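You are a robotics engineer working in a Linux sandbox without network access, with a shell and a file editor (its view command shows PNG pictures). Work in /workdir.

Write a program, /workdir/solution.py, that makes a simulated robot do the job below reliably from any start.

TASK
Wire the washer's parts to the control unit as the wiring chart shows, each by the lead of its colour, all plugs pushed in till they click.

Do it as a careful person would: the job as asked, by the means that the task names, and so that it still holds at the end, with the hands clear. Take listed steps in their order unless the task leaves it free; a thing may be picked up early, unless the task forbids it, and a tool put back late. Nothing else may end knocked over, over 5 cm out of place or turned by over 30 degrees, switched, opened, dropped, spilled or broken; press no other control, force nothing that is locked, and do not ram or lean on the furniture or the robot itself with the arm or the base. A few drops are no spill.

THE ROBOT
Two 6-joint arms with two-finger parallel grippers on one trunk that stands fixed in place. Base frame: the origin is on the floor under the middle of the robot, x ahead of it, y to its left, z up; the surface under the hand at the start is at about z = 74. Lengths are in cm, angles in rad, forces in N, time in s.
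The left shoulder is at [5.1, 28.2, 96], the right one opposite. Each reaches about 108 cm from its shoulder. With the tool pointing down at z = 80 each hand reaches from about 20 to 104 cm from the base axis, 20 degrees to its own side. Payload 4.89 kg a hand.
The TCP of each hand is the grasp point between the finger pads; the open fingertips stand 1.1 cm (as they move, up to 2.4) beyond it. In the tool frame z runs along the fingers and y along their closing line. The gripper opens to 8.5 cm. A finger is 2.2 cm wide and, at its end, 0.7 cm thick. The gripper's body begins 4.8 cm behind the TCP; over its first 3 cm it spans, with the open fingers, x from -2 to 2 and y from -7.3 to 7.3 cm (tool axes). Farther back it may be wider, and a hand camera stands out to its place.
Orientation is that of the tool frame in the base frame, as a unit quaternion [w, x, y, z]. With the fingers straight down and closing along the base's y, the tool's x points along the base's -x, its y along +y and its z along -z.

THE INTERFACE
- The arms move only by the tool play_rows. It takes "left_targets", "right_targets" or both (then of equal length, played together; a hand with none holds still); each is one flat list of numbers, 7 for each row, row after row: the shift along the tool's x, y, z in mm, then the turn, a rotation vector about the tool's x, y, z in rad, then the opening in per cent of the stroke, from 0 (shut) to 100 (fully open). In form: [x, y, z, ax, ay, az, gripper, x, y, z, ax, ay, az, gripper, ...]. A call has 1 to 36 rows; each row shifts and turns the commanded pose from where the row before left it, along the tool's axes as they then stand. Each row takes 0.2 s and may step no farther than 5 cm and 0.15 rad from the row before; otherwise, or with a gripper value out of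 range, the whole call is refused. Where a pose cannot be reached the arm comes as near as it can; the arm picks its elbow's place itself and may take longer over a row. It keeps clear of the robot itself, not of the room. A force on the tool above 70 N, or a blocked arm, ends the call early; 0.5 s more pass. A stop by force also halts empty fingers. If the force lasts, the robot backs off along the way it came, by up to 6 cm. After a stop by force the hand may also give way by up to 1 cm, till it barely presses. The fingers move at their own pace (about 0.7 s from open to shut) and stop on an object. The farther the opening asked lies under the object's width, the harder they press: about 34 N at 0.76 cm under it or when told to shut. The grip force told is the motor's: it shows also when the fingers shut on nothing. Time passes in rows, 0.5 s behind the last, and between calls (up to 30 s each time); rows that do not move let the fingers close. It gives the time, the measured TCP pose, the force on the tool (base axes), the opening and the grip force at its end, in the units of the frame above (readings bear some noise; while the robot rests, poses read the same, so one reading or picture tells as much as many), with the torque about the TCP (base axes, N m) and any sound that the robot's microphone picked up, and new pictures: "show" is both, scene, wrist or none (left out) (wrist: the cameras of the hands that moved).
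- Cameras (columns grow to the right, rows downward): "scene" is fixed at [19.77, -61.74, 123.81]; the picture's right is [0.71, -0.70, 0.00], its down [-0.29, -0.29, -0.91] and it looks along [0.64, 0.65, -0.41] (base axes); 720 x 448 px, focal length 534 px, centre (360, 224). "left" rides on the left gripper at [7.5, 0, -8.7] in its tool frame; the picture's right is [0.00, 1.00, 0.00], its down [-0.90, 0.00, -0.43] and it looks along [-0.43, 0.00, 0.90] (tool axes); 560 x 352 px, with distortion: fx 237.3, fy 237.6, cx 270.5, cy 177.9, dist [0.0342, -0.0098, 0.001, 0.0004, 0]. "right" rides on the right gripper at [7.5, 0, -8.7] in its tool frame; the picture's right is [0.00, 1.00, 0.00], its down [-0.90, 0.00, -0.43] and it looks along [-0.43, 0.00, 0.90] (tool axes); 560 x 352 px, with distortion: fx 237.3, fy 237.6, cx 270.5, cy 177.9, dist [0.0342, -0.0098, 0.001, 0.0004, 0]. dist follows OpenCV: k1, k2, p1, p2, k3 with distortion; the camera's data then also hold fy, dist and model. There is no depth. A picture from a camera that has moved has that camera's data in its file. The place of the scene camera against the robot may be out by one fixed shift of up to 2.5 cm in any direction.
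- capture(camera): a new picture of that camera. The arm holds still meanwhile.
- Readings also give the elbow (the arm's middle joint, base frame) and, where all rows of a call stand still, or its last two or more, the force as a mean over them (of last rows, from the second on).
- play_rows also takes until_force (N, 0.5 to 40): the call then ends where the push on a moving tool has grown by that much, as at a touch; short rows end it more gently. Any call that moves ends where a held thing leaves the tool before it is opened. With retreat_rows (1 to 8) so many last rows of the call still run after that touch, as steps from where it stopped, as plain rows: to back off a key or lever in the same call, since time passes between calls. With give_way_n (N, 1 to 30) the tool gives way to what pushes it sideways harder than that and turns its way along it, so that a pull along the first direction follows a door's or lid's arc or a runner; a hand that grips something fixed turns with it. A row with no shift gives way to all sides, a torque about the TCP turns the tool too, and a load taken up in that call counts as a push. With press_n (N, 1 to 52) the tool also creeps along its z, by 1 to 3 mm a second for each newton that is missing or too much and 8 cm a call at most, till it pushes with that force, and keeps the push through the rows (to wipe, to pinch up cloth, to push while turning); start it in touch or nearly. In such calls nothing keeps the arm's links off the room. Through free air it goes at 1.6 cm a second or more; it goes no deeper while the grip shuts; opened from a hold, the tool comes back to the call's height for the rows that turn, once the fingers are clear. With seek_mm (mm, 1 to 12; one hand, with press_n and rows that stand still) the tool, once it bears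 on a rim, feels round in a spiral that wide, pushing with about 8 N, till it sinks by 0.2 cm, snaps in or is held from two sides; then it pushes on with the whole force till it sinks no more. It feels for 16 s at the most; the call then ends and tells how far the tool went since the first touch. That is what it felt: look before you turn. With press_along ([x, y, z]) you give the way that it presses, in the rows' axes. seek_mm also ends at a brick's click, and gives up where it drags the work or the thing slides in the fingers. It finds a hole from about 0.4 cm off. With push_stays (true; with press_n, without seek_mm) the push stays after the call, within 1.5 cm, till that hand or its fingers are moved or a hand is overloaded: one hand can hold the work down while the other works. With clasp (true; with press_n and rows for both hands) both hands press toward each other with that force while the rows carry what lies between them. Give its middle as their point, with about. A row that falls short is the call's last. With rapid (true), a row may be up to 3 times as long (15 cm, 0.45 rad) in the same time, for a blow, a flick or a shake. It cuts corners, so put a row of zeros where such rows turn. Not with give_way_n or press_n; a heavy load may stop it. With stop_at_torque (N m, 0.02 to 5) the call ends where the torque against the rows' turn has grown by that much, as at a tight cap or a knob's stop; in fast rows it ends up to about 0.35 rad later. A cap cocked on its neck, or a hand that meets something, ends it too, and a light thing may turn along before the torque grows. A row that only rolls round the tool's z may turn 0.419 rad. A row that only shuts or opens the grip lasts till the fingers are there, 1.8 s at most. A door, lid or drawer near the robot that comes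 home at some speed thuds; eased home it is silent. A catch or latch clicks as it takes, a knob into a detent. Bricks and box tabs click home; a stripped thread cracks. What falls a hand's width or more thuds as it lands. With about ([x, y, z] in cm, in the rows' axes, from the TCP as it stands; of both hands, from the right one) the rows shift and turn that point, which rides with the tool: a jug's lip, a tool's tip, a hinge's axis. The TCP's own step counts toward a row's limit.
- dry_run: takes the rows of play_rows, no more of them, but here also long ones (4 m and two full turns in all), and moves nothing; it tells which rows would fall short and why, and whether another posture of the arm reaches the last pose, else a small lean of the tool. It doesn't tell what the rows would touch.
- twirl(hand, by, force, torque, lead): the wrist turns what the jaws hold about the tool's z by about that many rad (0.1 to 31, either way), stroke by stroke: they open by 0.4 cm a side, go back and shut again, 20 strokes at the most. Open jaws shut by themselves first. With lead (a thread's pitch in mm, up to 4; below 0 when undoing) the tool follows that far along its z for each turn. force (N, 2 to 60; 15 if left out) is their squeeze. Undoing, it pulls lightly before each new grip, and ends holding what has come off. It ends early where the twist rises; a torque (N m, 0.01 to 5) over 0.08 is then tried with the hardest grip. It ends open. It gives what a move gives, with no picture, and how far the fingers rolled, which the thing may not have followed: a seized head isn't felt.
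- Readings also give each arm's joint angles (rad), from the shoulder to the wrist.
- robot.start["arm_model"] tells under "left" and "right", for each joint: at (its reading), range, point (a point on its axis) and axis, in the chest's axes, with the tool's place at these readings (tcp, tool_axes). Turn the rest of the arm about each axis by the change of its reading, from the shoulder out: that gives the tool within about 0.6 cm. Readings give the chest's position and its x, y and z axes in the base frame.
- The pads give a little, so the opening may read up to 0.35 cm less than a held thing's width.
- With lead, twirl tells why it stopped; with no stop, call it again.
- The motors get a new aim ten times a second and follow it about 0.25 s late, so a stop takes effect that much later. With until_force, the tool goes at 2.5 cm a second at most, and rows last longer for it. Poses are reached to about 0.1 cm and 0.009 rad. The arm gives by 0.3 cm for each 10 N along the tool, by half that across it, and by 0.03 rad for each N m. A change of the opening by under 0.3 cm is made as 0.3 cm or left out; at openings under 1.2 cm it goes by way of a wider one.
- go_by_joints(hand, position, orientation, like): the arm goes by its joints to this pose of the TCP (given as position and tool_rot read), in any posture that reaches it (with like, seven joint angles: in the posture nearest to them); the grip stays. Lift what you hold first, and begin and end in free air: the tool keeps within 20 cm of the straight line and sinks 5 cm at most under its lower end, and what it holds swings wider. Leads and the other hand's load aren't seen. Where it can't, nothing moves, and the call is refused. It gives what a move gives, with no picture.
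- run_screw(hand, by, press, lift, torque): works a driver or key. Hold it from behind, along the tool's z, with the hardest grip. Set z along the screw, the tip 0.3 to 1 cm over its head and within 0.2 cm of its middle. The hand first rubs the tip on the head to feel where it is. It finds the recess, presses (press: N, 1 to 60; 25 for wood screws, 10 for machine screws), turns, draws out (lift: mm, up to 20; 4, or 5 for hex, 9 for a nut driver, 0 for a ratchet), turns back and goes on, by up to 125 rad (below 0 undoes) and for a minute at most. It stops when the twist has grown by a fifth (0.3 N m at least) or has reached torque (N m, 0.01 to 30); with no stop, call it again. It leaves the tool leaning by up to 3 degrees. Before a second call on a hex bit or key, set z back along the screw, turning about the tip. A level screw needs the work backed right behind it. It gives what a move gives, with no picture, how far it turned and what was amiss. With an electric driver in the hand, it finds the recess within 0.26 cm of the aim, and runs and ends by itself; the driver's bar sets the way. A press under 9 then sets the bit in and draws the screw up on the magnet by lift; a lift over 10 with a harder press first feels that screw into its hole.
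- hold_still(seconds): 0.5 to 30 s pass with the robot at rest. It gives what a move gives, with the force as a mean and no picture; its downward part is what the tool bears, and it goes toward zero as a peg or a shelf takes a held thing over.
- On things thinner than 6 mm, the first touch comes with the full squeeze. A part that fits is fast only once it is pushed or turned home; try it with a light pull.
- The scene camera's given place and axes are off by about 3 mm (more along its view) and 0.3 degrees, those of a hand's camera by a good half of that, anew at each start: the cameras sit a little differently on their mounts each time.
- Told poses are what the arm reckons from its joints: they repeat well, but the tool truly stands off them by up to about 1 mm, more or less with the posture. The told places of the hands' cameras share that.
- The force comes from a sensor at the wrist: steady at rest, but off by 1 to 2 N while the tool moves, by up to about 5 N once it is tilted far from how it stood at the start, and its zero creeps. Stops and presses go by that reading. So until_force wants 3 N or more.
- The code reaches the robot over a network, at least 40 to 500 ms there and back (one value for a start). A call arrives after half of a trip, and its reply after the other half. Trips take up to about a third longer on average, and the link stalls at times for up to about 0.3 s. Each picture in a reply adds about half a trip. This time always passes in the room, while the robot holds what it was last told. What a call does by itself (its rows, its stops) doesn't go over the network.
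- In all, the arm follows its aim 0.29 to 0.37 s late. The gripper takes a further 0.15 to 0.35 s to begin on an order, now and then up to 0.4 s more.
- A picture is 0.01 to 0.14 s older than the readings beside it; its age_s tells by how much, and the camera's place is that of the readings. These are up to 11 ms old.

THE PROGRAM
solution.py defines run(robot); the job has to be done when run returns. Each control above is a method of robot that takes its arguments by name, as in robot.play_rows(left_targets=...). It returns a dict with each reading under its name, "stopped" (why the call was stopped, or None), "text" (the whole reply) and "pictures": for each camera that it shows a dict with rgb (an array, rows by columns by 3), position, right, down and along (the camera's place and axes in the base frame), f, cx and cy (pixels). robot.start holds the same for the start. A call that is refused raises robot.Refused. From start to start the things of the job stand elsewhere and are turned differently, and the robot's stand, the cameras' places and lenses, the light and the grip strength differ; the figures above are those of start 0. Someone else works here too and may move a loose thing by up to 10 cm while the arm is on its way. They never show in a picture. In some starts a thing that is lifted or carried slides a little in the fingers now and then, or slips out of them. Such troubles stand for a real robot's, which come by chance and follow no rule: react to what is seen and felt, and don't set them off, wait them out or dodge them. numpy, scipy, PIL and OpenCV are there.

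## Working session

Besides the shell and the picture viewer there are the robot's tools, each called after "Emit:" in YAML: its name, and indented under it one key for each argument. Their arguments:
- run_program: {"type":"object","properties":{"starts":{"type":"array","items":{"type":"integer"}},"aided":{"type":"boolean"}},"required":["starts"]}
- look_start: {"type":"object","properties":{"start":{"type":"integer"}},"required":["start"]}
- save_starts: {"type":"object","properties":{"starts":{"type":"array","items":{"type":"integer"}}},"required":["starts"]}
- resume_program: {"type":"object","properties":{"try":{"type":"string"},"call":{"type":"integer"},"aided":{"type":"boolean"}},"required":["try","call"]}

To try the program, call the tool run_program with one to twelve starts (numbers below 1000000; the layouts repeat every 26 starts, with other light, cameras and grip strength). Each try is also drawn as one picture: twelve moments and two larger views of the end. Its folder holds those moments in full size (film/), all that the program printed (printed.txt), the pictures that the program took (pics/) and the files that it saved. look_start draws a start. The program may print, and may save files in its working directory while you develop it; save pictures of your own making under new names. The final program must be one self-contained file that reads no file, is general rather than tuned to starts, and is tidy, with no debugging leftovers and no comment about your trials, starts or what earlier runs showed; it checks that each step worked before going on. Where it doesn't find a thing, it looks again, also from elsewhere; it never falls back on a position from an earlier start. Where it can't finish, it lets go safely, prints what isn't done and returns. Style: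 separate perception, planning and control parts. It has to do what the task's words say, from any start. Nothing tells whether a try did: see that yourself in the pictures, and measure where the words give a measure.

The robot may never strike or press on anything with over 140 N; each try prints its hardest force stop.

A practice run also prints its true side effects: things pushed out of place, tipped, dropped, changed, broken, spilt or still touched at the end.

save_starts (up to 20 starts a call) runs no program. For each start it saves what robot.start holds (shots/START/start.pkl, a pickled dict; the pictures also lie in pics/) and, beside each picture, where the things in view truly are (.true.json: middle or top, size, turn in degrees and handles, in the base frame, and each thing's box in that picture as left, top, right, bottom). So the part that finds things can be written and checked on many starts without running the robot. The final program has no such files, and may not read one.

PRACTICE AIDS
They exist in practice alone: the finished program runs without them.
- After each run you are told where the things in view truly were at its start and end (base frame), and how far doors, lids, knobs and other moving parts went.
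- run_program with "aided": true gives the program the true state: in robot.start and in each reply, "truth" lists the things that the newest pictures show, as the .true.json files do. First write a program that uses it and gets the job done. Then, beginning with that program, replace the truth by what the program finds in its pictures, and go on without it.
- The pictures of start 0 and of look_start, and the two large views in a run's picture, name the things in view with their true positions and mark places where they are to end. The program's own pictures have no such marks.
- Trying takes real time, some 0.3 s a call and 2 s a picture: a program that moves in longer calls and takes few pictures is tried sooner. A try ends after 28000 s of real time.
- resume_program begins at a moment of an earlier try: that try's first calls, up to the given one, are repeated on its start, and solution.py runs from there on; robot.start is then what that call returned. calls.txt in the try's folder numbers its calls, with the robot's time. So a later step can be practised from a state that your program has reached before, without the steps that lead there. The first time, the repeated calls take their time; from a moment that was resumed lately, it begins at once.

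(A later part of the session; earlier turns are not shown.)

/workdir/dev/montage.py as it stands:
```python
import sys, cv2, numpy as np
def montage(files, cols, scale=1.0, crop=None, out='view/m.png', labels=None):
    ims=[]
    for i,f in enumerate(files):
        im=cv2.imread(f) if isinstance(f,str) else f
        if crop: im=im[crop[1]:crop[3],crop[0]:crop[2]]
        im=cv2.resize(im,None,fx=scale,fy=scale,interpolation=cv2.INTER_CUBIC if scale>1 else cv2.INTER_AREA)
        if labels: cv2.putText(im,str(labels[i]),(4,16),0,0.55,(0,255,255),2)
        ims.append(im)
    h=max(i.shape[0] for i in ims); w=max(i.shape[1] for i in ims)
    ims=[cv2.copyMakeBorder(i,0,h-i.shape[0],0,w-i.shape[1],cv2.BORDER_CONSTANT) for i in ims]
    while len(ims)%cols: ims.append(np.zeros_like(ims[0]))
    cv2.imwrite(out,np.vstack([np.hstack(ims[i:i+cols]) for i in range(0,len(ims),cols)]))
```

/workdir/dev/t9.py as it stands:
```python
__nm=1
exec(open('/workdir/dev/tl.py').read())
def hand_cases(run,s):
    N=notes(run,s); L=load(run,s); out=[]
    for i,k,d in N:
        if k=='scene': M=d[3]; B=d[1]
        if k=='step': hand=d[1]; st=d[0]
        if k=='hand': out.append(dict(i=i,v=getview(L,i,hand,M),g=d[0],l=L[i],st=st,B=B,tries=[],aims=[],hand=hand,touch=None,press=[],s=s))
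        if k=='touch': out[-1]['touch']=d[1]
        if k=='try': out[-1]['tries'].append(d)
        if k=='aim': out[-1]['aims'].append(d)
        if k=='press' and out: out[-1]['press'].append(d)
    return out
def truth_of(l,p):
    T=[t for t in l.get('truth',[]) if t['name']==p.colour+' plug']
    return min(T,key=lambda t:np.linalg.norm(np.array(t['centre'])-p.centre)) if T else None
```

```bash
cd /workdir; cat src/40_leads.py; cat dev/tl.py dev/build.sh dev/wrap.py dev/exp_wire.py dev/mkstate.py
```

```text
# ---------------------------------------------------------------- perception: leads and plugs

VOXEL = 0.2
BEVEL = 0.1
EDGE_NOISE = 0.6
LOOSE = (1.5, 1.5, 1.5, 0.5, 0.25, 0.6)
CORNERS = np.array(list(itertools.product((-0.5, 0.5), repeat=3)))
BODY_BLOCK = CORNERS * BODY
NOSE_BLOCK = CORNERS * NOSE + [(BODY[0] + NOSE[0]) / 2, 0, 0]
BOOT_BLOCK = CORNERS * BOOT - [(BODY[0] + BOOT[0]) / 2, 0, 0]
# Points on the lower rear and the upper front edge of a held plug, where its outline begins and ends.
HELD_EDGES = np.array([[-1.47, y, -0.77] for y in (-0.78, -0.68, -0.58, 0.58, 0.68, 0.78)]
                      + [[1.44, y, 0.74] for y in np.linspace(-0.72, 0.72, 8)])


@dataclass
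class Plug:
    colour: str
    centre: np.ndarray
    axes: np.ndarray
    fit: float = 0.0                 # share of its outline that the pictures bear out

    def place(self, points):
        return self.centre + np.asarray(points, float) @ self.axes.T

    def local(self, points):
        return (points - self.centre) @ self.axes

    @property
    def tip(self):
        return self.place([BODY[0] / 2 + NOSE[0], 0, 0])

    @property
    def heading(self):
        return np.arctan2(self.axes[1, 0], self.axes[0, 0])

    @property
    def roll(self):
        return np.arctan2(self.axes[2, 1], self.axes[2, 2])

    @property
    def on_side(self):
        return bool(abs(self.roll) > 45 * DEG)

    def stepped(self, step):
        """The plug shifted and turned along its own axes."""
        return replace(self, centre=self.place(step[:3]), axes=self.axes @ rotation(step[3:]))

    def in_tool(self, tool):
        return Plug(self.colour, (self.centre - tool[0]) @ tool[1], tool[1].T @ self.axes, self.fit)

    def carried_by(self, tool):
        return Plug(self.colour, tool[0] + tool[1] @ self.centre, tool[1] @ self.axes, self.fit)

    def surface(self):
        """Points that fill the body, the nose and the boot."""
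        def fill(block):
            steps = [np.linspace(low, high, int((high - low) / 0.3) + 2) for low, high in zip(block[0], block[-1])]
            return np.stack(np.meshgrid(*steps), -1).reshape(-1, 3)
        return self.place(np.vstack([fill(block) for block in (BODY_BLOCK, NOSE_BLOCK, BOOT_BLOCK)]))


@dataclass
class Scene:
    """The loose plugs, the plugs in the sockets (by socket), and points along each colour's lead."""
    loose: list = field(default_factory=list)
    plugged: dict = field(default_factory=dict)
    leads: dict = field(default_factory=dict)

    @property
    def plugs(self):
        return self.loose + list(self.plugged.values())


def colour_votes(view):
    """Per pixel: which colours it shows (a bit each), and whether something might hide a lead there."""
    if "votes" not in view.cache:
        labels, near = colour_labels(view), np.ones((3, 3), np.uint8)
        bits = sum(cv2.dilate((labels == i).astype(np.uint8), near) << i for i in range(len(COLOURS)))
        view.cache["votes"] = bits, (bits > 0) | (cv2.dilate((labels == DARK).astype(np.uint8), near) > 0)
    return view.cache["votes"]


def colour_hull(views, colour, board):
    """The points before the board that show this colour in three views and bare table in none."""
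    index = COLOUR_INDEX[colour]
    heights = TABLE_Z + np.arange(VOXEL, 9, VOXEL)
    cells = [np.zeros((0, 3))]
    for view in views:
        pixels = np.argwhere(colour_labels(view) == index)[::2, ::-1]
        if len(pixels):
            rays = view.rays(pixels)
            rays = rays[rays[:, 2] < -0.2]
            points = view.position + rays[:, None] * ((heights - view.position[2]) / rays[:, 2:])[..., None]
            local = board.local(points)
            cells.append(np.round(points[(local[..., 0] < -0.1) & (local[..., 0] > -45) & (np.abs(local[..., 1]) < 75)] / VOXEL))
    keys = np.unique((np.vstack(cells).astype(np.int64) + 1024) @ [1 << 24, 1 << 12, 1])
    points = (np.stack([keys >> 24, keys >> 12 & 4095, keys & 4095], 1) - 1024) * VOXEL
    votes, hidden = np.zeros(len(points), int), np.zeros(len(points), int)
    for view in views:
        pixels = view.project(points)
        inside = view.inside(pixels)
        bits, covered, hand = (sample(image, pixels, order=0) for image in (*colour_votes(view), hand_mask(view)))
        shows = inside & (bits >> index & 1 > 0)
        misses = inside & ~hand & ~shows
        keep = ~misses | covered
        points, votes, hidden = points[keep], (votes + shows)[keep], (hidden + misses)[keep]
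    return points[(votes >= 3) & (hidden < votes - 1)]


def outline(view, plug, block, count):
    """Samples of the outline of the body or the nose: points in the plug's frame, outward normals in the picture."""
    corners = block - 2 * BEVEL * CORNERS
    pixels = view.project(plug.place(corners))
    order = cv2.convexHull(pixels.astype(np.float32), returnPoints=False)[:, 0]
    points, normals = [np.zeros((0, 3))], [np.zeros((0, 2))]
    for a, b in zip(order, np.roll(order, -1)):
        way = pixels[b] - pixels[a]
        if np.linalg.norm(way) > 3:
            normal = unit(way)[::-1] * [1, -1]
            points.append(np.linspace(corners[a], corners[b], count + 2)[1:-1])
            normals.append(np.tile(normal * np.sign(normal @ (pixels[a] - pixels.mean(0))), (count, 1)))
    return np.vstack(points), np.vstack(normals)


def overlaps(view, plug, block, pixels):
    """Which pixels lie on this block of the plug, or right beside it."""
    hull = cv2.convexHull(view.project(plug.place(block)).astype(np.float32))
    return np.array([cv2.pointPolygonTest(hull, tuple(pixel), True) > -1.0 for pixel in pixels.tolist()], bool)


def colour_edges(view, colour, pixels, normals, reach):
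    """How far along each normal the colour ends (pixels); nan where it doesn't end within reach."""
    step, side = 0.5, 5
    offsets = np.arange(-reach - side * step, reach + (side + 1) * step, step)
    lines = pixels[:, None] + offsets[:, None] * normals[:, None]
    shows = sample(colour_labels(view), lines, order=0) == COLOUR_INDEX[colour]
    ends = shows[:, side:-side - 1] & ~shows[:, side + 1:-side] & shows[:, side - 3:-side - 4] & ~shows[:, 2 * side:-1]
    nearest = np.argmin(np.where(ends, np.abs(offsets[side:-side - 1]), np.inf), axis=1)
    window = lines[np.arange(len(pixels))[:, None], nearest[:, None] + np.arange(2 * side + 1)]
    profile = np.stack([sample(balanced(view)[..., k], window) for k in range(3)], -1)
    change = profile[:, 0] - profile[:, -1]
    share = np.einsum("nsk,nk->ns", profile - profile[:, -1:], change) / ((change ** 2).sum(1)[:, None] + 1e-6)
    found = offsets[nearest] + (np.clip(share, 0, 1).sum(1) - 0.5) * step
    return np.where(ends.any(1) & view.inside(pixels, reach), found, np.nan)


def white_edges(view, pixels, normals, reach):
    """How far along each normal the white of a nose ends (pixels); nan where it doesn't end within reach."""
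    offsets = np.arange(-reach - 1, reach + 1.1, 0.25)
    lines = pixels[:, None] + offsets[:, None] * normals[:, None]
    white = np.min([sample(balanced(view)[..., k], lines) for k in range(3)], axis=0)
    drop = white[:, :-8] - white[:, 8:]
    best = np.argmax(drop, axis=1)
    found = (drop.max(1, initial=0) > 0.12) & (best > 0) & (best < drop.shape[1] - 1)
    return np.where(found, offsets[4:-4][best], np.nan)


def edge_equations(view, plug, reach, nose):
    """For each outline sample: its miss (pixels), and how steps of the plug and of the picture change that."""
    scale = view.focal[0] / ((plug.centre - view.position) @ view.axes[2])
    reach = max(2.0, reach * scale)
    cover = NOSE_BLOCK if plug.local(view.position)[0] > 0 else BOOT_BLOCK
    parts = []
    for block, count, hider in [(BODY_BLOCK, 6, cover), (NOSE_BLOCK, 4, BODY_BLOCK)][:1 + nose]:
        points, normals = outline(view, plug, block, count)
        edge = view.project(plug.place(points)) + BEVEL * scale * normals
        free = ~overlaps(view, plug, hider, edge)
        points, normals, edge = points[free], normals[free], edge[free]
        misses = (colour_edges(view, plug.colour, edge, normals, reach) if block is BODY_BLOCK
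                  else white_edges(view, edge, normals, reach))
        parts.append((points, normals, misses))
    points, normals, misses = map(np.concatenate, zip(*parts))
    steps = [view.project(plug.stepped(1e-3 * e).place(points)) - view.project(plug.place(points)) for e in np.eye(6)]
    return misses, np.einsum("snk,nk->ns", steps, normals) / 1e-3, np.c_[normals, np.full(len(normals), 0.5)]


def fit_plug(views, plug, reaches, slack=LOOSE, prior=None, drift=0.8, nose=True):
    """Move the plug's body till its outline lies on the colour's edges in all views.

    reaches: how far edges are sought in each round (cm); slack: how far it may well be from the
    prior pose, in shift and turn along its own axes; drift: how far each picture may be out (pixels).
    """
    prior = prior or plug
    views = [view for view in views if view.inside(view.project(plug.centre), 4)]
    if not views:
        return replace(plug, fit=0.0)
    tie = (EDGE_NOISE / np.r_[slack, np.full(3 * len(views), drift)]) ** 2
    for reach in reaches:
        misses, slopes, normals = zip(*(edge_equations(view, plug, reach, nose) for view in views))
        misses, slopes = np.concatenate(misses), np.hstack([np.vstack(slopes), block_diag(*normals)])
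        count, found = len(misses), ~np.isnan(misses)
        if found.sum() < 8:
            return replace(plug, fit=0.0)
        misses, slopes = misses[found], slopes[found]
        back = np.r_[plug.local(prior.centre), turn_between(plug.axes, prior.axes), np.zeros(3 * len(views))]
        step = np.zeros(len(tie))
        for _ in range(8):
            weight = 1 / (1 + ((misses - slopes @ step) / (3 * reach)) ** 2)
            step = np.linalg.solve(slopes.T * weight @ slopes + np.diag(tie), slopes.T * weight @ misses + tie * back)
        plug = plug.stepped(step[:6])
        plug.fit = np.exp(-((misses - slopes @ step) / 0.6) ** 2 / 2).sum() / count
    return plug


def nose_first(views, plug):
    """The plug turned so that x leads to its white nose, and z points upward rather than down."""
    ends = plug.place([[sign * x, y, 0] for sign in (1, -1) for x in (1.85, 2.1, 2.35) for y in (-0.1, 0.1)])
    lead = 0.0
    for view in views:
        pixels = view.project(ends)
        if view.inside(pixels).all():
            white = sample(balanced(view), pixels, order=0).min(-1).reshape(2, -1).mean(1)
            lead += white[0] - white[1]
    axes = plug.axes * ([1, 1, 1] if lead >= 0 else [-1, -1, 1])
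    return replace(plug, axes=axes * ([1, 1, 1] if axes[2, 2] >= 0 else [1, -1, -1]))


def clear_views(views, point):
    """The views that show the point and what is close round it, the nearest first."""
    def shows(view):
        pixels = view.project(point + 1.5 * CORNERS)
        return view.inside(pixels, 6).all() and sample(hand_mask(view), pixels, order=0).mean() < 0.3
    return sorted(filter(shows, views), key=lambda view: np.linalg.norm(view.position - point))


def plug_at(views, colour, points):
    """The plug that best explains a thick clump of a colour's points."""
    middle = points.mean(0)
    along = np.linalg.svd(points[:, :2] - middle[:2])[2][0]
    middle[2] = max(middle[2] - 0.2, TABLE_Z + BODY[2] / 2)
    views = clear_views(views, middle)[:6]
    if len(views) < 2:
        return None
    best = Plug(colour, middle, np.eye(3))
    for turn in (0, 45, -45, 90):
        if best.fit < 0.6:
            guess = Plug(colour, middle, heading_frame(np.arctan2(along[1], along[0]) + turn * DEG))
            best = max(best, fit_plug(views, guess, (0.8, 0.6, 0.35, 0.2), nose=False), key=lambda plug: plug.fit)
    best = nose_first(views, best)

    def likelihood(plug):
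        sunk = TABLE_Z - plug.place(BODY_BLOCK)[:, 2].min()
        return plug.fit - 0.5 * max(sunk - 0.15, 0) - 0.03 * abs(plug.axes[2, 1])

    rolled = [fit_plug(views, best.stepped([0, 0, 0, roll * DEG, 0, 0]), (0.4, 0.3, 0.2)) for roll in (0, 90, 45, -45)]
    return nose_first(views, max(rolled, key=likelihood))


def plug_in_socket(views, colour, points, board, index):
    """The plug of this colour that sits in the socket, however deep, or None."""
    seated = Plug(colour, board.sockets[index] - BODY[0] / 2 * board.axes[:, 0], board.axes)
    if (np.abs(seated.local(points) + [0.3, 0, 0]) < BODY / 2).all(1).sum() * VOXEL ** 3 < 0.4 * BODY.prod():
        return None
    plug = fit_plug(clear_views(views, seated.centre)[:6], seated.stepped([-0.3, 0, 0, 0, 0, 0]), (0.7, 0.4, 0.2),
                    slack=(1.0, 0.1, 0.1, 0.03, 0.08, 0.08), nose=False)
    return plug if plug.fit > 0.35 and np.abs(seated.local(plug.centre)[1:]).max() < 0.5 else None


def loose_plugs(views, colour, points, known):
    """The plugs of a colour besides the known ones, sought where its points are thickest."""
    plugs, tried = list(known), [plug.centre for plug in known]
    while len(plugs) < 2 and len(tried) < 5:
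        for middle in tried:
            points = points[np.linalg.norm(points - middle, axis=1) > 2.4]
        seeds = points[::5]
        crowd = cKDTree(points).query_ball_point(seeds, 1.0, return_length=True) if len(seeds) else np.zeros(1)
        if crowd.max() * VOXEL ** 3 < 1.6:
            break
        middle = seeds[np.argmax(crowd)]
        plug = plug_at(views, colour, seeds[(crowd > 0.6 * crowd.max()) & (np.linalg.norm(seeds - middle, axis=1) < 2.6)])
        if plug and plug.fit > 0.4 and all(np.linalg.norm(plug.centre - other.centre) > 1.5 for other in plugs):
            plugs.append(plug)
            middle = plug.centre
        tried.append(middle)
    return plugs[len(known):]


def lead_core(points, plugs):
    """The middle line of a lead: the points outside its plugs, each drawn in to its neighbours' mean."""
    for plug in plugs:
        beside = plug.local(points + np.outer(np.clip(plug.centre[2] - points[:, 2], -3.0, 1.5), UP))
        points = points[(np.abs(beside[:, 0] - 0.3) > 2.3) | (np.linalg.norm(beside[:, 1:], axis=1) > 1.7)]
    if len(points) == 0:
        return points
    tree = cKDTree(points)
    seeds = points[np.unique(np.round(points / 0.4), axis=0, return_index=True)[1]]
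    for _ in range(3):
        near = tree.query_ball_point(seeds, 0.7)
        seeds = np.array([points[i].mean(0) for i in near if len(i) > 4]).reshape(-1, 3)
    seeds[:, 2] = np.maximum(seeds[:, 2], TABLE_Z + LEAD_RADIUS)
    return seeds


def find_scene(views, board, wiring):
    scene = Scene()
    for colour, sockets in wiring.items():
        points = colour_hull(views, colour, board)
        plugged = {index: plug for index in sockets if (plug := plug_in_socket(views, colour, points, board, index))}
        loose = loose_plugs(views, colour, points, list(plugged.values()))
        scene.plugged.update(plugged)
        scene.loose += loose
        scene.leads[colour] = lead_core(points, loose + list(plugged.values()))
    return scene


def plug_below(view, views, plug):
    """The plug refitted with a new, close view of it; None if it no longer lies where it did."""
    seen = fit_plug([view], plug, (0.5, 0.3, 0.15), slack=(0.4, 0.4, 0.08, 0.08, 0.05, 0.2))
    if seen.fit < 0.4 or np.linalg.norm(seen.centre - plug.centre) > 0.7:
        return None
    if np.linalg.norm(seen.centre - plug.centre) > 0.3:
        return seen
    return fit_plug([view] + clear_views(views, plug.centre)[:4], seen, (0.25, 0.2))


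def squared(held):
    """A plug in tool axes as it lies once the pads are flat on its sides."""
    nose, across = unit(held.axes[:, 0] * [1, 0, 1]), np.array([0.0, 1.0, 0.0])
    return replace(held, centre=held.centre * [1, 0, 1], axes=np.column_stack([nose, across, np.cross(nose, across)]))


def slipped(held, slide, lift, pitch, roll):
    """A plug in tool axes once it has moved between the pads, and rolled over the fingertips' edges."""
    plug = held.stepped([slide, 0, lift, 0, pitch, 0])
    pivot, turn = plug.place([0, 0, 0.45]), rotation([-roll, 0, 0])
    return replace(plug, centre=pivot + turn @ (plug.centre - pivot), axes=turn @ plug.axes)


def plug_in_hand(view, held, slide=0.0, doubt=0.15):
    """The held plug (tool axes) as the hand's camera shows it, given about how far it has slid forward."""
    def pixels(step):
        return view.project(slipped(held, *step[:4]).carried_by(view.tool).place(HELD_EDGES))

    def misfit(step, rows, slack):
        misses = np.nan_to_num(pixels(step)[:, 1] + step[4] * ways - rows) / 0.4
        return np.r_[np.arcsinh(misses), (step - [slide, 0, 0, 0, 0]) / [doubt, 0.4, slack, 0.2, 0.6]]

    step, ways = np.array([slide, 0, 0, 0, 0]), np.sign(HELD_EDGES[:, 0])
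    for reach in (18, 6, 3):
        rows = pixels(step)[:, 1] + ways * colour_edges(view, held.colour, pixels(step), np.outer(ways, [0, 1]), reach)
        step = least_squares(misfit, step, args=(rows, 0.3)).x
        if abs(step[2]) < 7 * DEG:
            step = least_squares(misfit, step, args=(rows, 0.02)).x
    return slipped(held, *step[:4])
exec(open('/workdir/dev/load.py').read())
def obj(o):
    if isinstance(o,dict) and '_' in o: return globals()[o['_']](**{k:obj(v) for k,v in o.items() if k!='_'})
    if isinstance(o,(list,tuple)): return type(o)(obj(x) for x in o)
    if isinstance(o,dict): return {k:obj(v) for k,v in o.items()}
    return o
def notes(run,s): return obj(pickle.load(open(f'/workdir/runs/{run}_start{s}/notes.pkl','rb')))
def f1(v,n=1): return '('+' '.join(f'%.{n}f'%x for x in v)+')'
def pl(p): return f'{p.colour[:3]}{f1(p.centre)} h{p.heading/DEG:.0f} r{p.roll/DEG:.0f} p{np.arcsin(p.axes[2,0])/DEG:.0f} f{p.fit:.2f}'
def desc(g):
    l=g.plug.local(g.tip); z=g.axes[:,2]@heading_frame(g.plug.heading)
    return 'q%d c%.2f %s o%.1f e%.0f z%s'%(g.quarter,g.cost,f1(l,1),g.opening,g.entry@g.plug.axes[:,0],f1(np.arcsin(z[:2])/DEG,0))+(' spin%d'%g.spin if g.spin else '')
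def timeline(run,s,full=False):
    N=notes(run,s); out=[]; line=''
    for i,k,d in N:
        if k=='scene':
            if line: out.append(line)
            sc=d[0]; line=f'#{i} {len(sc.loose)}+{len(sc.plugged)}/{len(d[5])}'+('*' if d[4]>14 else '')
            if full: line+='\n    '+'\n    '.join(pl(p) for p in sc.plugs)+'\n'
        elif k=='step': st=d[0]; line+=f' {d[1][0].upper()} {pl(st.grip.plug)} ->{st.socket if st.direct else "shift"} {desc(st.grip)}'
        elif k=='below': pass
        elif k=='hand':
            h,se,sp,rows=d
            line+=' |hand '+('NOROWS ' if rows is None else '')+f'{f1(h.local(se.centre)[::2],2)} {f1(turn_between(h.axes,se.axes)[:2]/DEG,0)}'+' s'+('None' if sp is None else f1(sp[1:],2))
        elif k=='touch': h,se,t=d; line+=f' |t{f1(h.local(se.centre)[::2],2)} {turn_between(h.axes,se.axes)[1]/DEG:.0f}'+('' if t else ' NOTOUCH')+' |'
        elif k=='aim': pass
        elif k=='try': line+=f' {f1(d[1],2)}{f1(np.array(d[0])/DEG,0)}'
        elif k=='spot': line+=f' spot{f1(d[0][:2])} z{f1(d[1][:,2],2)}'
        elif k=='press': line=line.split(' |P')[0]+f' |P{d[0]} {d[1]} {"click" if d[2] else "NO"}'
        else: line+=f' !!{k} {d}'
    out.append(line)
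    return out
if __name__=='__main__' and '__nm' not in globals():
    for s in sys.argv[2:]:
        if s=='full': continue
        print('==',s); print('\n'.join(timeline(sys.argv[1],s,'full' in sys.argv)))
#!/bin/bash
# usage: build.sh [extra files...]   (no arguments: the final file, without note() lines)
cd /workdir
if [ $# -eq 0 ]; then cat src/*.py | grep -v '^ *note(' > solution.py; else cat src/*.py "$@" dev/wrap.py > solution.py; fi
python3 -m py_compile solution.py && wc -l solution.py


# ---- dev logging
import pickle as _pk
_run = run
_LOG = []
class _Proxy:
    def __init__(s, r):
        s._r = r; s.start = r.start; s.Refused = r.Refused; s.n = 0; s._keep('start', {}, r.start)
    def _keep(s, name, kw, r):
        d = {k: v for k, v in r.items() if k != 'pictures'}
        d['pictures'] = {c: {**p, 'rgb': cv2.imencode('.png', p['rgb'])[1]} for c, p in (r.get('pictures') or {}).items()}
        d['call'] = (s.n, name, kw); _LOG.append(d)
    def __getattr__(s, name):
        f = getattr(s._r, name)
        def g(**kw):
            r = f(**kw); s.n += 1; s._keep(name, kw, r); return r
        return g
_NOTES = []
def note(kind, *data):
    _NOTES.append((len(_LOG) - 1, kind, data))
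def run(robot):
    import traceback
    try:
        _run(_Proxy(robot))
    except Exception:
        traceback.print_exc()
    _pk.dump(_LOG, open('log.pkl', 'wb'))
    try:
        def plain(o):
            if hasattr(o, '__dataclass_fields__'): return {'_': type(o).__name__, **{k: plain(getattr(o, k)) for k in o.__dataclass_fields__}}
            if isinstance(o, (list, tuple)): return type(o)(plain(x) for x in o)
            if isinstance(o, dict): return {k: plain(v) for k, v in o.items()}
            return o
        _pk.dump(plain(_NOTES), open('notes.pkl', 'wb'))
    except Exception:
        traceback.print_exc()

def run(robot):
    w=resumed(robot); print(w.wire())
import sys,pickle,base64,zlib
run,s,call=sys.argv[1],sys.argv[2],int(sys.argv[3])
N=pickle.load(open(f'/workdir/runs/{run}_start{s}/notes.pkl','rb'))
S={k:d for i,k,d in N if i<=call}
open('/workdir/dev/state.py','w').write('''
import base64, zlib, pickle
def _obj(o):
    if isinstance(o,dict) and '_' in o: return globals()[o['_']](**{k:_obj(v) for k,v in o.items() if k!='_'})
    if isinstance(o,(list,tuple)): return type(o)(_obj(x) for x in o)
    if isinstance(o,dict): return {k:_obj(v) for k,v in o.items()}
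    return o
STATE=_obj(pickle.loads(zlib.decompress(base64.b64decode(%r))))
def resumed(robot):
    w=Wirer(robot); w.scene,w.board,w.wiring,w.arms.calibration,_,home=STATE['scene']; w.home=set(home)
    w.arms.grip={h:(0.0 if robot.start[h+'_gripper_force']>10 else robot.start[h+'_opening']) for h in HANDS}
    return w
def f1(v,n=2): return '('+' '.join('%%.*f'%%(n,x) for x in v)+')'
'''%base64.b64encode(zlib.compress(pickle.dumps(S))).decode())
```

```bash
cd /workdir; cat src/10_camera.py src/20_sockets.py src/25_colour.py src/30_chart.py; nproc; ls runs | tail -20
```

```text
# ---------------------------------------------------------------- perception: cameras

class View:
    """One picture with the place and the lens of its camera."""

    def __init__(self, picture, tool, opening):
        self.rgb = picture["rgb"]
        self.grey = cv2.cvtColor(self.rgb, cv2.COLOR_RGB2GRAY).astype(np.float32)
        self.position = self.told = np.array(picture["position"], float)
        self.tint = np.ones(3, np.float32)
        u, _, vt = np.linalg.svd(np.array([picture[k] for k in ("right", "down", "along")], float))
        self.axes = u @ vt
        self.focal = np.array([picture["f"], picture.get("fy", picture["f"])], float)
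        self.centre = np.array([picture["cx"], picture["cy"]], float)
        self.dist = np.array(picture.get("dist", np.zeros(5)), float)
        self.tool, self.opening = tool, opening
        self.cache = {}

    def calibrate(self, mount, tint):
        self.position, self.tint = self.told + self.tool[1] @ mount, tint
        return self

    def project(self, points):
        """Pixels of the points; those behind the camera or far outside land outside the picture."""
        c = (np.asarray(points, float) - self.position) @ self.axes.T
        depth = np.maximum(c[..., 2], 1e-3)
        x, y = np.clip(c[..., 0] / depth, -1.6, 1.6), np.clip(c[..., 1] / depth, -1.2, 1.2)
        k1, k2, p1, p2, k3 = self.dist
        r = x * x + y * y
        gain = 1 + r * (k1 + r * (k2 + r * k3))
        u = x * gain + 2 * p1 * x * y + p2 * (r + 2 * x * x)
        v = y * gain + p1 * (r + 2 * y * y) + 2 * p2 * x * y
        return np.where(c[..., 2:] > 0.5, np.stack([u, v], -1) * self.focal + self.centre, -1e3)

    def rays(self, pixels):
        matrix = np.array([[self.focal[0], 0, self.centre[0]], [0, self.focal[1], self.centre[1]], [0, 0, 1]])
        flat = cv2.undistortPoints(np.array(pixels, float).reshape(-1, 1, 2), matrix, self.dist).reshape(-1, 2)
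        return unit(np.c_[flat, np.ones(len(flat))] @ self.axes)

    def on_plane(self, pixels, point, normal):
        rays = self.rays(pixels)
        return self.position + rays * ((point - self.position) @ normal / (rays @ normal))[:, None]

    def inside(self, pixels, margin=0):
        height, width = self.grey.shape
        return ((pixels[..., 0] >= margin) & (pixels[..., 0] <= width - 1 - margin)
                & (pixels[..., 1] >= margin) & (pixels[..., 1] <= height - 1 - margin))

    def rectify(self, image, centre, right, up, size, step):
        """The patch of a plane round centre, seen square on, with step cm to the pixel."""
        a, b = [(np.arange(n) - (n - 1) / 2) * step for n in (int(round(s / step)) for s in size)]
        pixels = self.project(centre + a[None, :, None] * right - b[:, None, None] * up).astype(np.float32)
        return cv2.remap(image, pixels[..., 0], pixels[..., 1], cv2.INTER_CUBIC, borderMode=cv2.BORDER_REPLICATE)


def sample(image, pixels, order=1):
    """The image's values at the pixels: blended, or with order 0 the nearest."""
    if order == 0:
        cols, rows = (np.clip(np.round(pixels[..., k]).astype(int), 0, image.shape[1 - k] - 1) for k in (0, 1))
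        return image[rows, cols]
    return ndimage.map_coordinates(image, [pixels[..., 1], pixels[..., 0]], order=1, mode="nearest")


def triangulate(origins, rays, weights=None):
    """The point nearest to all the rays, and its distance from each."""
    weights = np.ones(len(rays)) if weights is None else np.asarray(weights)
    across = np.eye(3) - rays[:, :, None] * rays[:, None, :]
    point = np.linalg.solve(np.einsum("n,nij->ij", weights, across) + 1e-9 * np.eye(3),
                            np.einsum("n,nij,nj->i", weights, across, origins))
    return point, np.linalg.norm(np.einsum("nij,nj->ni", across, point - origins), axis=1)


# Edges of an open finger: two ends and the way to the brighter side (tool axes, y from the pad's face).
FINGER_EDGES = [
    ((1.1, 0.15, 0.3), (1.1, 0.15, -2.3), (0, 1, 0)),
    ((1.1, 0.68, -0.9), (1.1, 0.68, -2.3), (0, -1, 0)),
    ((1.1, 0.25, -2.65), (1.1, 0.58, -2.65), (0, 0, 1)),
    ((0.4, 0.0, 1.1), (-0.4, 0.0, 1.1), (0, 0, 1)),
    ((-1.1, 0.0, 0.2), (-1.1, 0.0, -2.2), (-1, 0, 0)),
]


def mount_error(views):
    """How far a hand's camera sits from its told place (tool axes), judged by the open fingers."""
    view = views[0]
    position, axes = view.tool
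    image = cv2.GaussianBlur(np.log(np.mean([v.grey for v in views], axis=0) + 10), (0, 0), 0.8)
    points, normals = [], []
    for (a, b, bright), side in itertools.product(FINGER_EDGES, (1, -1)):
        mirror = np.array([1, side, 1])
        line = position + (np.linspace(a, b, 12) + [0, view.opening / 2, 0]) * mirror @ axes.T
        pixels = view.project(line)
        normal = unit(pixels[-1] - pixels[0])[::-1] * [1, -1]
        normal *= np.sign(normal @ (view.project(line[0] + 0.05 * axes @ (bright * mirror)) - pixels[0]))
        points.append(line)
        normals.append(np.tile(normal, (len(line), 1)))
    points, normals = np.vstack(points), np.vstack(normals)
    points = points + view.position - view.told

    def mismatch(shift):
        pixels = view.project(points - (shift @ axes.T)[..., None, :])
        return -np.tanh(2 * (sample(image, pixels + normals) - sample(image, pixels - normals))).mean(-1)

    grid = np.array(list(itertools.product(np.arange(-0.48, 0.5, 0.06), repeat=3)))
    start = grid[np.argmin(mismatch(grid))]
    return minimize(mismatch, start, method="Nelder-Mead",
                    options={"initial_simplex": start + 0.03 * np.eye(4, 3), "xatol": 1e-3}).x



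def table_tint(views):
    """The colour in which a camera shows the grey table under the hand."""
    colours = []
    for view in views:
        spots = np.array([[x, y, 0] for x in range(-4, 13) for y in range(-20, 21)]) + [*view.tool[0][:2], TABLE_Z]
        pixels = np.round(view.project(spots)).astype(int)
        pixels = pixels[view.inside(pixels)]
        colours.append(view.rgb[pixels[:, 1], pixels[:, 0]][~hand_mask(view)[pixels[:, 1], pixels[:, 0]]])
    return np.median(np.vstack(colours), axis=0).astype(np.float32)


def hand_mask(view):
    """The pixels that the camera's own gripper hides."""
    if "hand" not in view.cache:
        mask = np.zeros(view.grey.shape, np.uint8)
        position, axes = view.tool
        for side, first in itertools.product((1, -1), range(len(FINGER) - 2)):
            corners = [[x * half, side * min(view.opening / 2 + y, 6.5), tip_reach(view.opening) - height]
                       for height, half, outer in FINGER[first:first + 2] for x in (1, -1) for y in (0, outer)]
            pixels = np.round(view.project(position + corners @ axes.T)).astype(np.int32)
            cv2.fillConvexPoly(mask, cv2.convexHull(pixels), 1)
        view.cache["hand"] = cv2.dilate(mask, np.ones((7, 7))) > 0
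    return view.cache["hand"]

# ---------------------------------------------------------------- perception: sockets

@dataclass
class Board:
    """The row of sockets from left to right; axes: into the sockets, to the left, up."""
    sockets: np.ndarray
    axes: np.ndarray

    @property
    def heading(self):
        return np.arctan2(self.axes[1, 0], self.axes[0, 0])

    @property
    def origin(self):
        return np.append(self.sockets[:, :2].mean(0), TABLE_Z)

    def local(self, points):
        """Depth behind the faces, distance left of the row's middle, height over the table."""
        return (points - self.origin) @ self.axes

    def place(self, points):
        return self.origin + np.asarray(points, float) @ self.axes.T


def socket_pattern(step, size):
    """The hole and the rim of a socket as masks of a rectified patch."""
    a, b = [np.abs(np.arange(n) - (n - 1) / 2) * step for n in (int(round(s / step)) for s in size)]

    def box(width, height):
        return np.outer(np.clip((height / 2 - b) / step + 0.5, 0, 1), np.clip((width / 2 - a) / step + 0.5, 0, 1))

    return box(*SOCKET_HOLE), box(*SOCKET_RIM) - box(*SOCKET_HOLE)


def dark_windows(view):
    """Middles (pixels) and areas of the dark four-sided spots that lie within a bright frame."""
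    grey = cv2.GaussianBlur(view.grey, (0, 0), 0.6)
    top = np.percentile(grey, 97)
    found = []
    for level in (0.5, 0.4, 0.3):
        count, labels, stats, middles = cv2.connectedComponentsWithStats((grey < level * top).astype(np.uint8), connectivity=4)
        for i in range(1, count):
            x, y, w, h, area = stats[i]
            if not (20 <= area <= 900 and 1.0 < w / h < 4.5 and view.inside(np.array([[x, y], [x + w, y + h]]), 4).all()):
                continue
            spot = (labels[y - 3:y + h + 3, x - 3:x + w + 3] == i).astype(np.uint8)
            patch = grey[y - 3:y + h + 3, x - 3:x + w + 3]
            hull = cv2.fillConvexPoly(np.zeros_like(spot), cv2.convexHull(cv2.findNonZero(spot)), 1)
            ring = cv2.dilate(spot, np.ones((5, 5))) > cv2.dilate(spot, np.ones((3, 3)))
            if (area > 0.88 * hull.sum() and np.percentile(patch[ring], 20) > 1.6 * np.median(patch[spot > 0])
                    and all(np.linalg.norm(middles[i] - m) > 3 for m, _ in found)):
                found.append((middles[i], area))
    return found


def socket_candidates(views):
    """Points at which two or more views show a dark window of a socket's size."""
    spots = [(k, view.position, view.rays(middle)[0], area)
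             for k, view in enumerate(views) for middle, area in dark_windows(view)]
    points = []
    for pair in itertools.combinations(spots, 2):
        origins, rays = np.array([s[1] for s in pair]), np.array([s[2] for s in pair])
        if pair[0][0] == pair[1][0] or rays[0] @ rays[1] > np.cos(8 * DEG):
            continue
        point, misses = triangulate(origins, rays)
        if misses.max() > 0.2 or not TABLE_Z + 1 < point[2] < TABLE_Z + 10:
            continue
        sizes = []
        for (k, origin, ray, area) in pair:
            distance, slant = (point - origin) @ ray, ray @ views[k].axes[2]
            sizes.append(area * distance ** 2 * slant ** 3 / views[k].focal.prod() / max(ray[0], 0.1))
        if all(0.55 < size / np.prod(SOCKET_HOLE) < 1.5 for size in sizes):
            points.append(point)
    return np.array(points).reshape(-1, 3)


def match_socket(view, point, axes, reach=0.6):
    """Where on the face through the point the view shows a socket, or None."""
    step, inner = 0.025, np.array(SOCKET_RIM) - 0.25
    corners = point + np.array([[0, a, b] for a in (-1.5, 1.5) for b in (-1.1, 1.1)]) @ axes.T
    if not view.inside(view.project(corners), 2).all() or unit(point - view.position) @ axes[:, 0] < 0.45:
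        return None
    patch = view.rectify(view.grey, point, -axes[:, 1], UP, inner + 2 * reach, step)
    pattern = cv2.GaussianBlur(socket_pattern(step, inner)[1].astype(np.float32), (0, 0), 2.0)
    score = cv2.matchTemplate(patch, pattern, cv2.TM_CCOEFF_NORMED)
    row, col = np.unravel_index(np.argmax(score), score.shape)
    if score[row, col] < 0.85 or not (0 < row < score.shape[0] - 1 and 0 < col < score.shape[1] - 1):
        return None

    def peak(a, b, c):
        return 0.5 * (a - c) / min(a - 2 * b + c, -1e-9)

    right = (col + peak(*score[row, col - 1:col + 2]) - (score.shape[1] - 1) / 2) * step
    down = (row + peak(*score[row - 1:row + 2, col]) - (score.shape[0] - 1) / 2) * step
    return point - right * axes[:, 1] - down * UP


def locate_socket(views, point, axes):
    """A socket's place from all the views that show it, or None if they don't fix it."""
    for reach in (0.7, 0.3):
        seen = [(view.position, match_socket(view, point, axes, reach)) for view in views]
        origins = np.array([origin for origin, spot in seen if spot is not None])
        if len(origins) < 2:
            return None
        offsets = np.array([spot for _, spot in seen if spot is not None]) - origins
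        rays = unit(offsets)
        if (rays @ rays.T).min() > np.cos(10 * DEG):
            return None
        point, misses = triangulate(origins, rays, 1 / (offsets ** 2).sum(1))
    return point if np.median(misses) < 0.15 else None


def row_axes(points):
    slope = np.polyfit(points[:, 1], points[:, 0], 1)[0]
    return heading_frame(-np.arctan(slope))


def find_board(views):
    """The level, straight row of sockets that the views show, or None."""
    points = socket_candidates(views)
    best = np.zeros((0, 3))
    for a, b in itertools.combinations(points[::max(1, len(points) // 60)], 2):
        way = (b - a) * [1, 1, 0]
        if abs(way[1]) < 10 or abs(way[0]) > 0.5 * abs(way[1]) or abs(a[2] - b[2]) > 0.5:
            continue
        row = points[np.linalg.norm(np.cross(points - a, unit(way)), axis=1) < 0.7]
        if len(np.unique(np.round(row[:, 1] / 3))) > len(np.unique(np.round(best[:, 1] / 3))):
            best = row
    if len(best) < 3:
        return None
    axes = row_axes(best)
    best = best[np.argsort(-best[:, 1])]
    groups = np.split(best, np.flatnonzero(-np.diff(best[:, 1]) > 1.2) + 1)
    sockets = [locate_socket(views, np.median(group, axis=0), axes) for group in groups]
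    sockets = np.array([socket for socket in sockets if socket is not None])
    return Board(sockets, row_axes(sockets)) if len(sockets) > 2 else None


# ---------------------------------------------------------------- perception: colours

# Hue, tolerance (degrees) and least saturation of each lead's colour under neutral light.
COLOURS = {"red": (1, 14, 0.33), "yellow": (50, 11, 0.36), "green": (133, 30, 0.24),
           "blue": (221, 20, 0.30), "purple": (270, 22, 0.26)}
COLOUR_INDEX = {name: i for i, name in enumerate(COLOURS)}
PLAIN, DARK = len(COLOURS), len(COLOURS) + 1


def balanced(view):
    """The picture without its colour cast, scaled so that the grey of the table is 1."""
    if "balanced" not in view.cache:
        view.cache["balanced"] = cv2.GaussianBlur(view.rgb.astype(np.float32), (0, 0), 0.5) / view.tint
    return view.cache["balanced"]


def colour_labels(view):
    """For each pixel the index of its colour, or PLAIN, or DARK."""
    if "labels" not in view.cache:
        hue, saturation, value = cv2.split(cv2.cvtColor(balanced(view), cv2.COLOR_RGB2HSV))
        labels = np.where(value < 0.42, DARK, PLAIN).astype(np.uint8)
        for i, (middle, tolerance, least) in enumerate(COLOURS.values()):
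            near = np.abs((hue - middle + 180) % 360 - 180) < tolerance
            labels[near & (saturation > least) & (saturation * value > 0.13)] = i
        view.cache["labels"] = labels
    return view.cache["labels"]


# ---------------------------------------------------------------- perception: chart

BAR_LENGTH, ROW_PITCH = 200, 64      # pixels of the rectified chart


@dataclass
class ChartRow:
    """One line of the chart: the lead's colour and pictures of the port's and the part's name."""
    colour: str
    port: np.ndarray
    part: np.ndarray


def colour_bars(view):
    """Colour and both ends (pixels, the reader's left first) of each straight bar on bright paper."""
    labels, bright = colour_labels(view), balanced(view).min(2)
    bars = []
    for colour, index in COLOUR_INDEX.items():
        count, parts, stats, _ = cv2.connectedComponentsWithStats((labels == index).astype(np.uint8))
        for i in np.flatnonzero(stats[1:, cv2.CC_STAT_AREA] > 80) + 1:
            pixels = np.argwhere(parts == i)[:, ::-1].astype(float)
            middle = pixels.mean(0)
            _, spread, (along, across) = np.linalg.svd(pixels - middle, full_matrices=False)
            length, width = spread * np.sqrt(12 / len(pixels))
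            along = along * np.sign(along @ view.axes[:2, 1])
            ends = middle + np.outer([0.5, -0.5], along) * length
            beside = middle + np.outer([1, -1], across) * (width / 2 + 2)
            if (8 < length / width < 30 and len(pixels) > 0.75 * length * width and view.inside(ends, 12).all()
                    and sample(bright, beside).max() > 0.7):
                bars.append((colour, ends))
    return bars


def lettering(cell):
    """The print in a framed cell of the chart, cut to its bounds; ink is bright."""
    paper = np.percentile(cell, 70)
    ink = np.clip(1 - cell / paper, 0, 1)
    count, parts, stats, _ = cv2.connectedComponentsWithStats((ink > 0.55 * np.percentile(ink, 97)).astype(np.uint8))
    letters = [i for i, (_, y, _, h, area) in enumerate(stats)
               if i and y > 0 and y + h < len(cell) and h > 0.3 * len(cell) and area > 40]
    if not letters:
        return None
    rows, cols = np.nonzero(np.isin(parts, letters))
    return ink[max(rows.min() - 2, 0):rows.max() + 3, max(cols.min() - 2, 0):cols.max() + 3].astype(np.float32)


def read_chart(view):
    """The chart's lines from top to bottom, or None if the view doesn't show them all."""
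    bars = colour_bars(view)
    choices = [[bar for bar in bars if bar[0] == colour] for colour in COLOURS]
    best = (4.5, None, None)
    for column in itertools.product(*choices):
        column = sorted(column, key=lambda bar: -view.rays(bar[1].mean(0))[0, 2])
        seen = view.rays(np.vstack([ends for _, ends in column])) @ view.axes.T
        layout = np.array([[x, row * ROW_PITCH] for row in range(len(column)) for x in (0, BAR_LENGTH)], float)
        warp, _ = cv2.findHomography(layout, seen[:, :2] / seen[:, 2:])
        if warp is not None:
            fitted = cv2.perspectiveTransform(layout[None], warp)[0]
            error = np.abs(fitted - seen[:, :2] / seen[:, 2:]).max() * view.focal[0]
            best = min(best, (error, column, warp), key=lambda entry: entry[0])
    _, column, warp = best
    if column is None:
        return None

    def cell(left, right, row):
        grid = np.stack(np.meshgrid(np.arange(left, right) * 1.0, row * ROW_PITCH + np.arange(-31, 14.0)), -1)
        flat = cv2.perspectiveTransform(grid, warp)
        pixels = view.project(view.position + 10 * np.dstack([flat, np.ones(flat.shape[:2])]) @ view.axes)
        return lettering(sample(view.grey, pixels)) if view.inside(pixels).all() else None

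    rows = [ChartRow(colour, cell(-52, -6, row), cell(BAR_LENGTH + 3, BAR_LENGTH + 208, row))
            for row, (colour, _) in enumerate(column)]
    return None if any(row.port is None or row.part is None for row in rows) else rows


def label_likeness(views, board, index, word, is_port):
    """How well the print above a socket agrees with a word from the chart (1 at best)."""
    step, socket = 0.04, board.sockets[index]
    centre, size = (socket + 1.9 * UP, (3.0, 2.6)) if is_port else (socket + 2.5 * UP, (9.0, 2.0))
    widths = np.arange(1.1, 2.1, 0.1) if is_port else np.arange(4.4, 8.4, 0.1)
    heights = (1.5, 1.7, 1.9) if is_port else (0.7, 0.85, 1.0)
    corners = centre + np.outer([-0.5, 0.5], board.axes[:, 1]) * size[0]
    usable = [view for view in views if view.inside(view.project(corners)).all()]
    usable.sort(key=lambda view: np.linalg.norm(view.position - centre))
    best = 0.0
    for view in usable[:3]:
        patch = view.rectify(view.grey, centre, -board.axes[:, 1], UP, size, step)
        for width, height in itertools.product(widths, heights):
            model = cv2.resize(word, (int(width / step), int(height / step)), interpolation=cv2.INTER_AREA)
            score = cv2.matchTemplate(patch, cv2.GaussianBlur(model, (0, 0), 1.0), cv2.TM_CCOEFF_NORMED)
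            best = max(best, -score.min() if is_port else np.abs(score).max())
    return best


def match_chart(rows, board, views):
    """For each colour its two sockets (the port's first), or None if the labels leave a doubt."""
    count = len(rows)
    if len(board.sockets) != 2 * count:
        return None
    place = board.local(board.sockets)[:, 1]
    first = np.argmin(place[:count + 1] - place[count - 1:])
    ports = list(range(first, first + count))
    parts = [i for i in range(2 * count) if i not in ports]
    chosen = []
    for sockets, is_port in ((ports, True), (parts, False)):
        scores = np.array([[label_likeness(views, board, i, row.port if is_port else row.part, is_port)
                            for i in sockets] for row in rows])
        totals = sorted((scores[range(count), order].sum(), order) for order in itertools.permutations(range(count)))
        if totals[-1][0] < 0.65 * count or totals[-1][0] - totals[-2][0] < 0.1:
            return None
        chosen.append([sockets[k] for k in totals[-1][1]])
    return {row.colour: pair for row, pair in zip(rows, zip(*chosen))}

2
007_start17
007_start18
007_start19
008_start0
008_start12
008_start18
009_start1
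009_start10
009_start11
009_start13
009_start2
009_start3
009_start4
009_start5
009_start6
009_start7
009_start8
009_start9
010_start6
011_start2
```

```bash
cd /workdir; cat dev/t20.py dev/load.py; python3 dev/tl.py 011 2; python3 -c "import mujoco; print(mujoco.__version__)"
```

```text
exec(open('/workdir/dev/t9.py').read())
ims=[]
for a in sys.argv[1:]:
    run,s,call=a.split(':')
    i,k,d=[n for n in notes(run,s) if n[1]=='scene' and n[0]<=int(call)][-1]
    im=draw_scene(d[0],d[1],k=9); cv2.putText(im,a,(10,20),0,.6,(0,0,0)); ims.append(im); print(a,[pl(p) for p in d[0].loose])
cv2.imwrite('/workdir/view/a.png',np.vstack(ims))
import glob,pickle,sys,json,time
sys.path.insert(0,'/workdir/dev')
from montage import montage
exec(''.join(open(f).read() for f in sorted(glob.glob('/workdir/src/*.py'))))
np.set_printoptions(precision=2,suppress=True,linewidth=200)
def survey(s,run='005',cal=True):
    L=pickle.load(open(f'/workdir/runs/{run}_start{s}/log.pkl','rb'))
    V={}
    for i,l in enumerate(L):
        for h in HANDS:
            if h in l['pictures']: V[i,h]=View(l['pictures'][h],tool_pose(l,h),l[h+'_opening'])
    M={}
    if cal:
        for h in HANDS:
            M[h]=(mount_error([V[i,h] for i in range(6)]),table_tint([V[i,h] for i in range(1,5)]))
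            for k in V:
                if k[1]==h: V[k].calibrate(*M[h])
    return V,M
def true_plugs(s):
    P={}
    for c in ['scene','left','right']:
        for t in json.load(open(f'/workdir/shots/{s%26}/pics/000_{c}.true.json'))['things']:
            if 'plug' in t['name']: P[(t['name'].split()[0],tuple(t['centre']))]=t
    return P
BGR={'red':(0,0,255),'yellow':(0,220,255),'green':(0,200,0),'blue':(255,80,0),'purple':(200,0,160)}
def draw_scene(sc,board,k=12):
    im=np.full((k*46,k*124,3),235,np.uint8)
    def top(p): return int((62-p[1])*k),int((88-p[0])*k)
    def side(p): return int((62-p[1])*k),int(k*45-(p[2]-74)*k)
    cv2.line(im,(0,k*45),(k*124,k*45),(0,0,0)); cv2.line(im,top([86,62]),top([86,-62]),(0,0,0)); cv2.line(im,top([60,62]),top([60,-62]),(150,150,150))
    for s in board.sockets: cv2.circle(im,top(s),4,(0,0,0),-1)
    for c,P in sc.leads.items():
        for p in P: cv2.circle(im,top(p),2,BGR[c],-1); cv2.circle(im,side(p),1,BGR[c],-1)
    for p in sc.plugs:
        C=p.place(CORNERS*BODY)
        for f in (top,side):
            for i in range(8):
                for j in (1,2,4):
                    if not i&j: cv2.line(im,f(C[i]),f(C[i|j]),BGR[p.colour],1)
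            cv2.line(im,f(p.centre),f(p.tip),(0,0,0),2)
    return im
def load(run,s):
    """log of a wrapped run: list of replies with decoded pictures on demand"""
    return pickle.load(open(f'/workdir/runs/{run}_start{s}/log.pkl','rb'))
def getview(L,i,h,M=None):
    l=L[i]; p=dict(l['pictures'][h]); p['rgb']=cv2.imdecode(p['rgb'],1)
    v=View(p,tool_pose(l,h),l[h+'_opening'])
    return v.calibrate(*M[h]) if M else v
def survey2(s,run='007'):
    L=load(run,s)
    V={(i,h):getview(L,i,h) for i,l in enumerate(L) for h in HANDS if h in l['pictures']}
    M={h:(mount_error([V[i,h] for i in range(5)]),table_tint([V[i,h] for i in range(1,5)])) for h in HANDS}
    for k in V: V[k].calibrate(*M[k[1]])
    return V,M
def bgr(v): return np.ascontiguousarray(v.rgb[...,::-1])
def truth_plug(t):
    ax=heading_frame((t['yaw']+90)*DEG); c=np.array(t['centre'],float)-0.5*ax[:,0]
    return Plug(t['name'].split()[0],c,ax)
def crop(v,plugs,centre=None,r=26,k=5,marks=True,reach=0.3):
    c=np.round(v.project(plugs[0].centre if centre is None else centre)).astype(int); o=c-r
    im=cv2.getRectSubPix(bgr(v),(2*r+1,2*r+1),tuple(map(float,c)))
    im=cv2.resize(im,None,fx=k,fy=k,interpolation=cv2.INTER_CUBIC)
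    im=np.clip(im*(150/v.tint.mean()),0,255).astype(np.uint8)
    f=lambda p:tuple(np.round((p-o+.5)*k).astype(int))
    for p,col in zip(plugs,[(255,255,0),(0,255,255),(255,0,255)]):
        for mid,size in ((0,BODY),(2.0,NOSE)):
            H=cv2.convexHull(v.project(p.place(CORNERS*size+[mid,0,0])).astype(np.float32))[:,0]
            for a,b in zip(H,np.roll(H,-1,0)): cv2.line(im,f(a),f(b),col,1,cv2.LINE_AA)
    return im
== 2
#7 4+6/6 L blu(84.5 42.7 74.7) h76 r-1 p0 f0.94 ->shift q3 c0.06 (0.5 0.4 0.1) o4.9 e0 z(0 -20) spot(78.4 41.7) z(0.32 -0.09 -0.94)
#25 4+6/6 L blu(78.4 41.7 74.7) h76 r1 p0 f0.95 ->1 q0 c0.01 (-0.4 -0.0 -0.3) o2.9 e0 z(15 -0) |hand (0.04 0.02) (0 0) s(0.03 0.01) |t(0.01 0.04) 0 | (0.52 0.06 0.01)(-0 0 -1) |P15.8 0.47 click
#53 3+7/7 L red(71.1 45.6 74.7) h78 r-1 p0 f0.91 ->0 q0 c0.03 (-0.4 0.0 -0.1) o2.9 e0 z(15 -0) |hand (0.06 0.06) (-1 0) s(0.06 0.05) |t(0.05 0.06) 0 | (0.48 -0.02 0.08)(1 1 1) |P23.0 0.53 click
#81 2+8/8 R pur(81.4 -24.8 75.0) h-61 r-90 p1 f0.91 ->shift q1 c0.13 (0.5 -0.0 -0.4) o4.9 e0 z(-0 32) spin-1 spot(70.5 -24.8) z(-0.37 -0.64 -0.67)
#99 2+8/8 R gre(67.3 -29.0 74.9) h-75 r-5 p-1 f0.75 ->shift q1 c0.06 (0.5 -0.4 0.1) o4.9 e0 z(0 20) spot(73.5 -29.0) z(0.40 0.11 -0.91)
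#117 2+8/8 R gre(73.5 -29.0 74.9) h-71 r-2 p1 f0.90 ->8 q0 c0.04 (-0.4 0.0 -0.1) o2.9 e0 z(16 0) |hand (0.01 0.01) (0 0) s(0.00 -0.04) |t(-0.00 0.02) 0 | (0.43 0.03 0.02)(-0 0 -1) |P18.6 0.58 click
#146 1+9/9 R pur(68.9 -27.1 75.0) h-82 r90 p1 f0.91 ->shift q1 c0.28 (0.5 0.2 -0.2) o4.9 e0 z(-0 -44) spin1 spot(71.0 -27.1) z(0.55 0.15 -0.82)
#164 1+9/9 R pur(72.5 -26.6 75.0) h-76 r-90 p1 f0.88 ->shift q1 c0.43 (0.5 -0.0 -0.4) o4.9 e0 z(-0 32) spin-1 spot(66.5 -26.6) z(-0.72 -0.19 -0.67)
#182 1+9/9 R pur(66.1 -26.8 75.0) h-86 r-90 p2 f0.93 ->shift q1 c0.52 (0.5 0.1 0.4) o4.9 e0 z(-0 -44) spin1 spot(71.0 -26.8) z(0.57 0.00 -0.82)
#200 1+9/9 R pur(72.7 -26.7 75.0) h-78 r-90 p2 f0.90 ->shift q1 c0.96 (0.5 -0.2 -0.1) o4.9 e0 z(0 32) spin-1 spot(67.5 -26.7) z(-0.74 0.00 -0.67)
#218 1+9/9 R pur(67.3 -26.8 75.0) h-86 r-90 p3 f0.92 ->shift q1 c0.98 (0.5 0.1 0.4) o4.9 e0 z(-0 -44) spin1 spot(71.0 -26.8) z(0.57 0.00 -0.82)
#236 1+9/9 R pur(71.1 -26.9 75.0) h-87 r-12 p-0 f0.93 ->9 q0 c0.02 (-0.3 -0.0 -0.1) o2.9 e0 z(15 -12) |hand (0.02 -0.03) (5 0) s(0.00 -0.01) |t(0.05 -0.06) 0 | (0.53 0.05 0.05)(0 1 1) |P13.9 0.45 click
#264 0+10/10
3.10.0
```

```bash
cd /workdir; python3 dev/t20.py 011:2:81 011:2:164 011:2:236
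```

```text
011:2:81 ['gre(67.5 -28.9 74.8) h-74 r1 p0 f0.88', 'pur(81.4 -24.8 75.0) h-61 r-90 p1 f0.91']
011:2:164 ['pur(72.5 -26.6 75.0) h-76 r-90 p1 f0.88']
011:2:236 ['pur(71.1 -26.9 75.0) h-87 r-12 p-0 f0.93']
```

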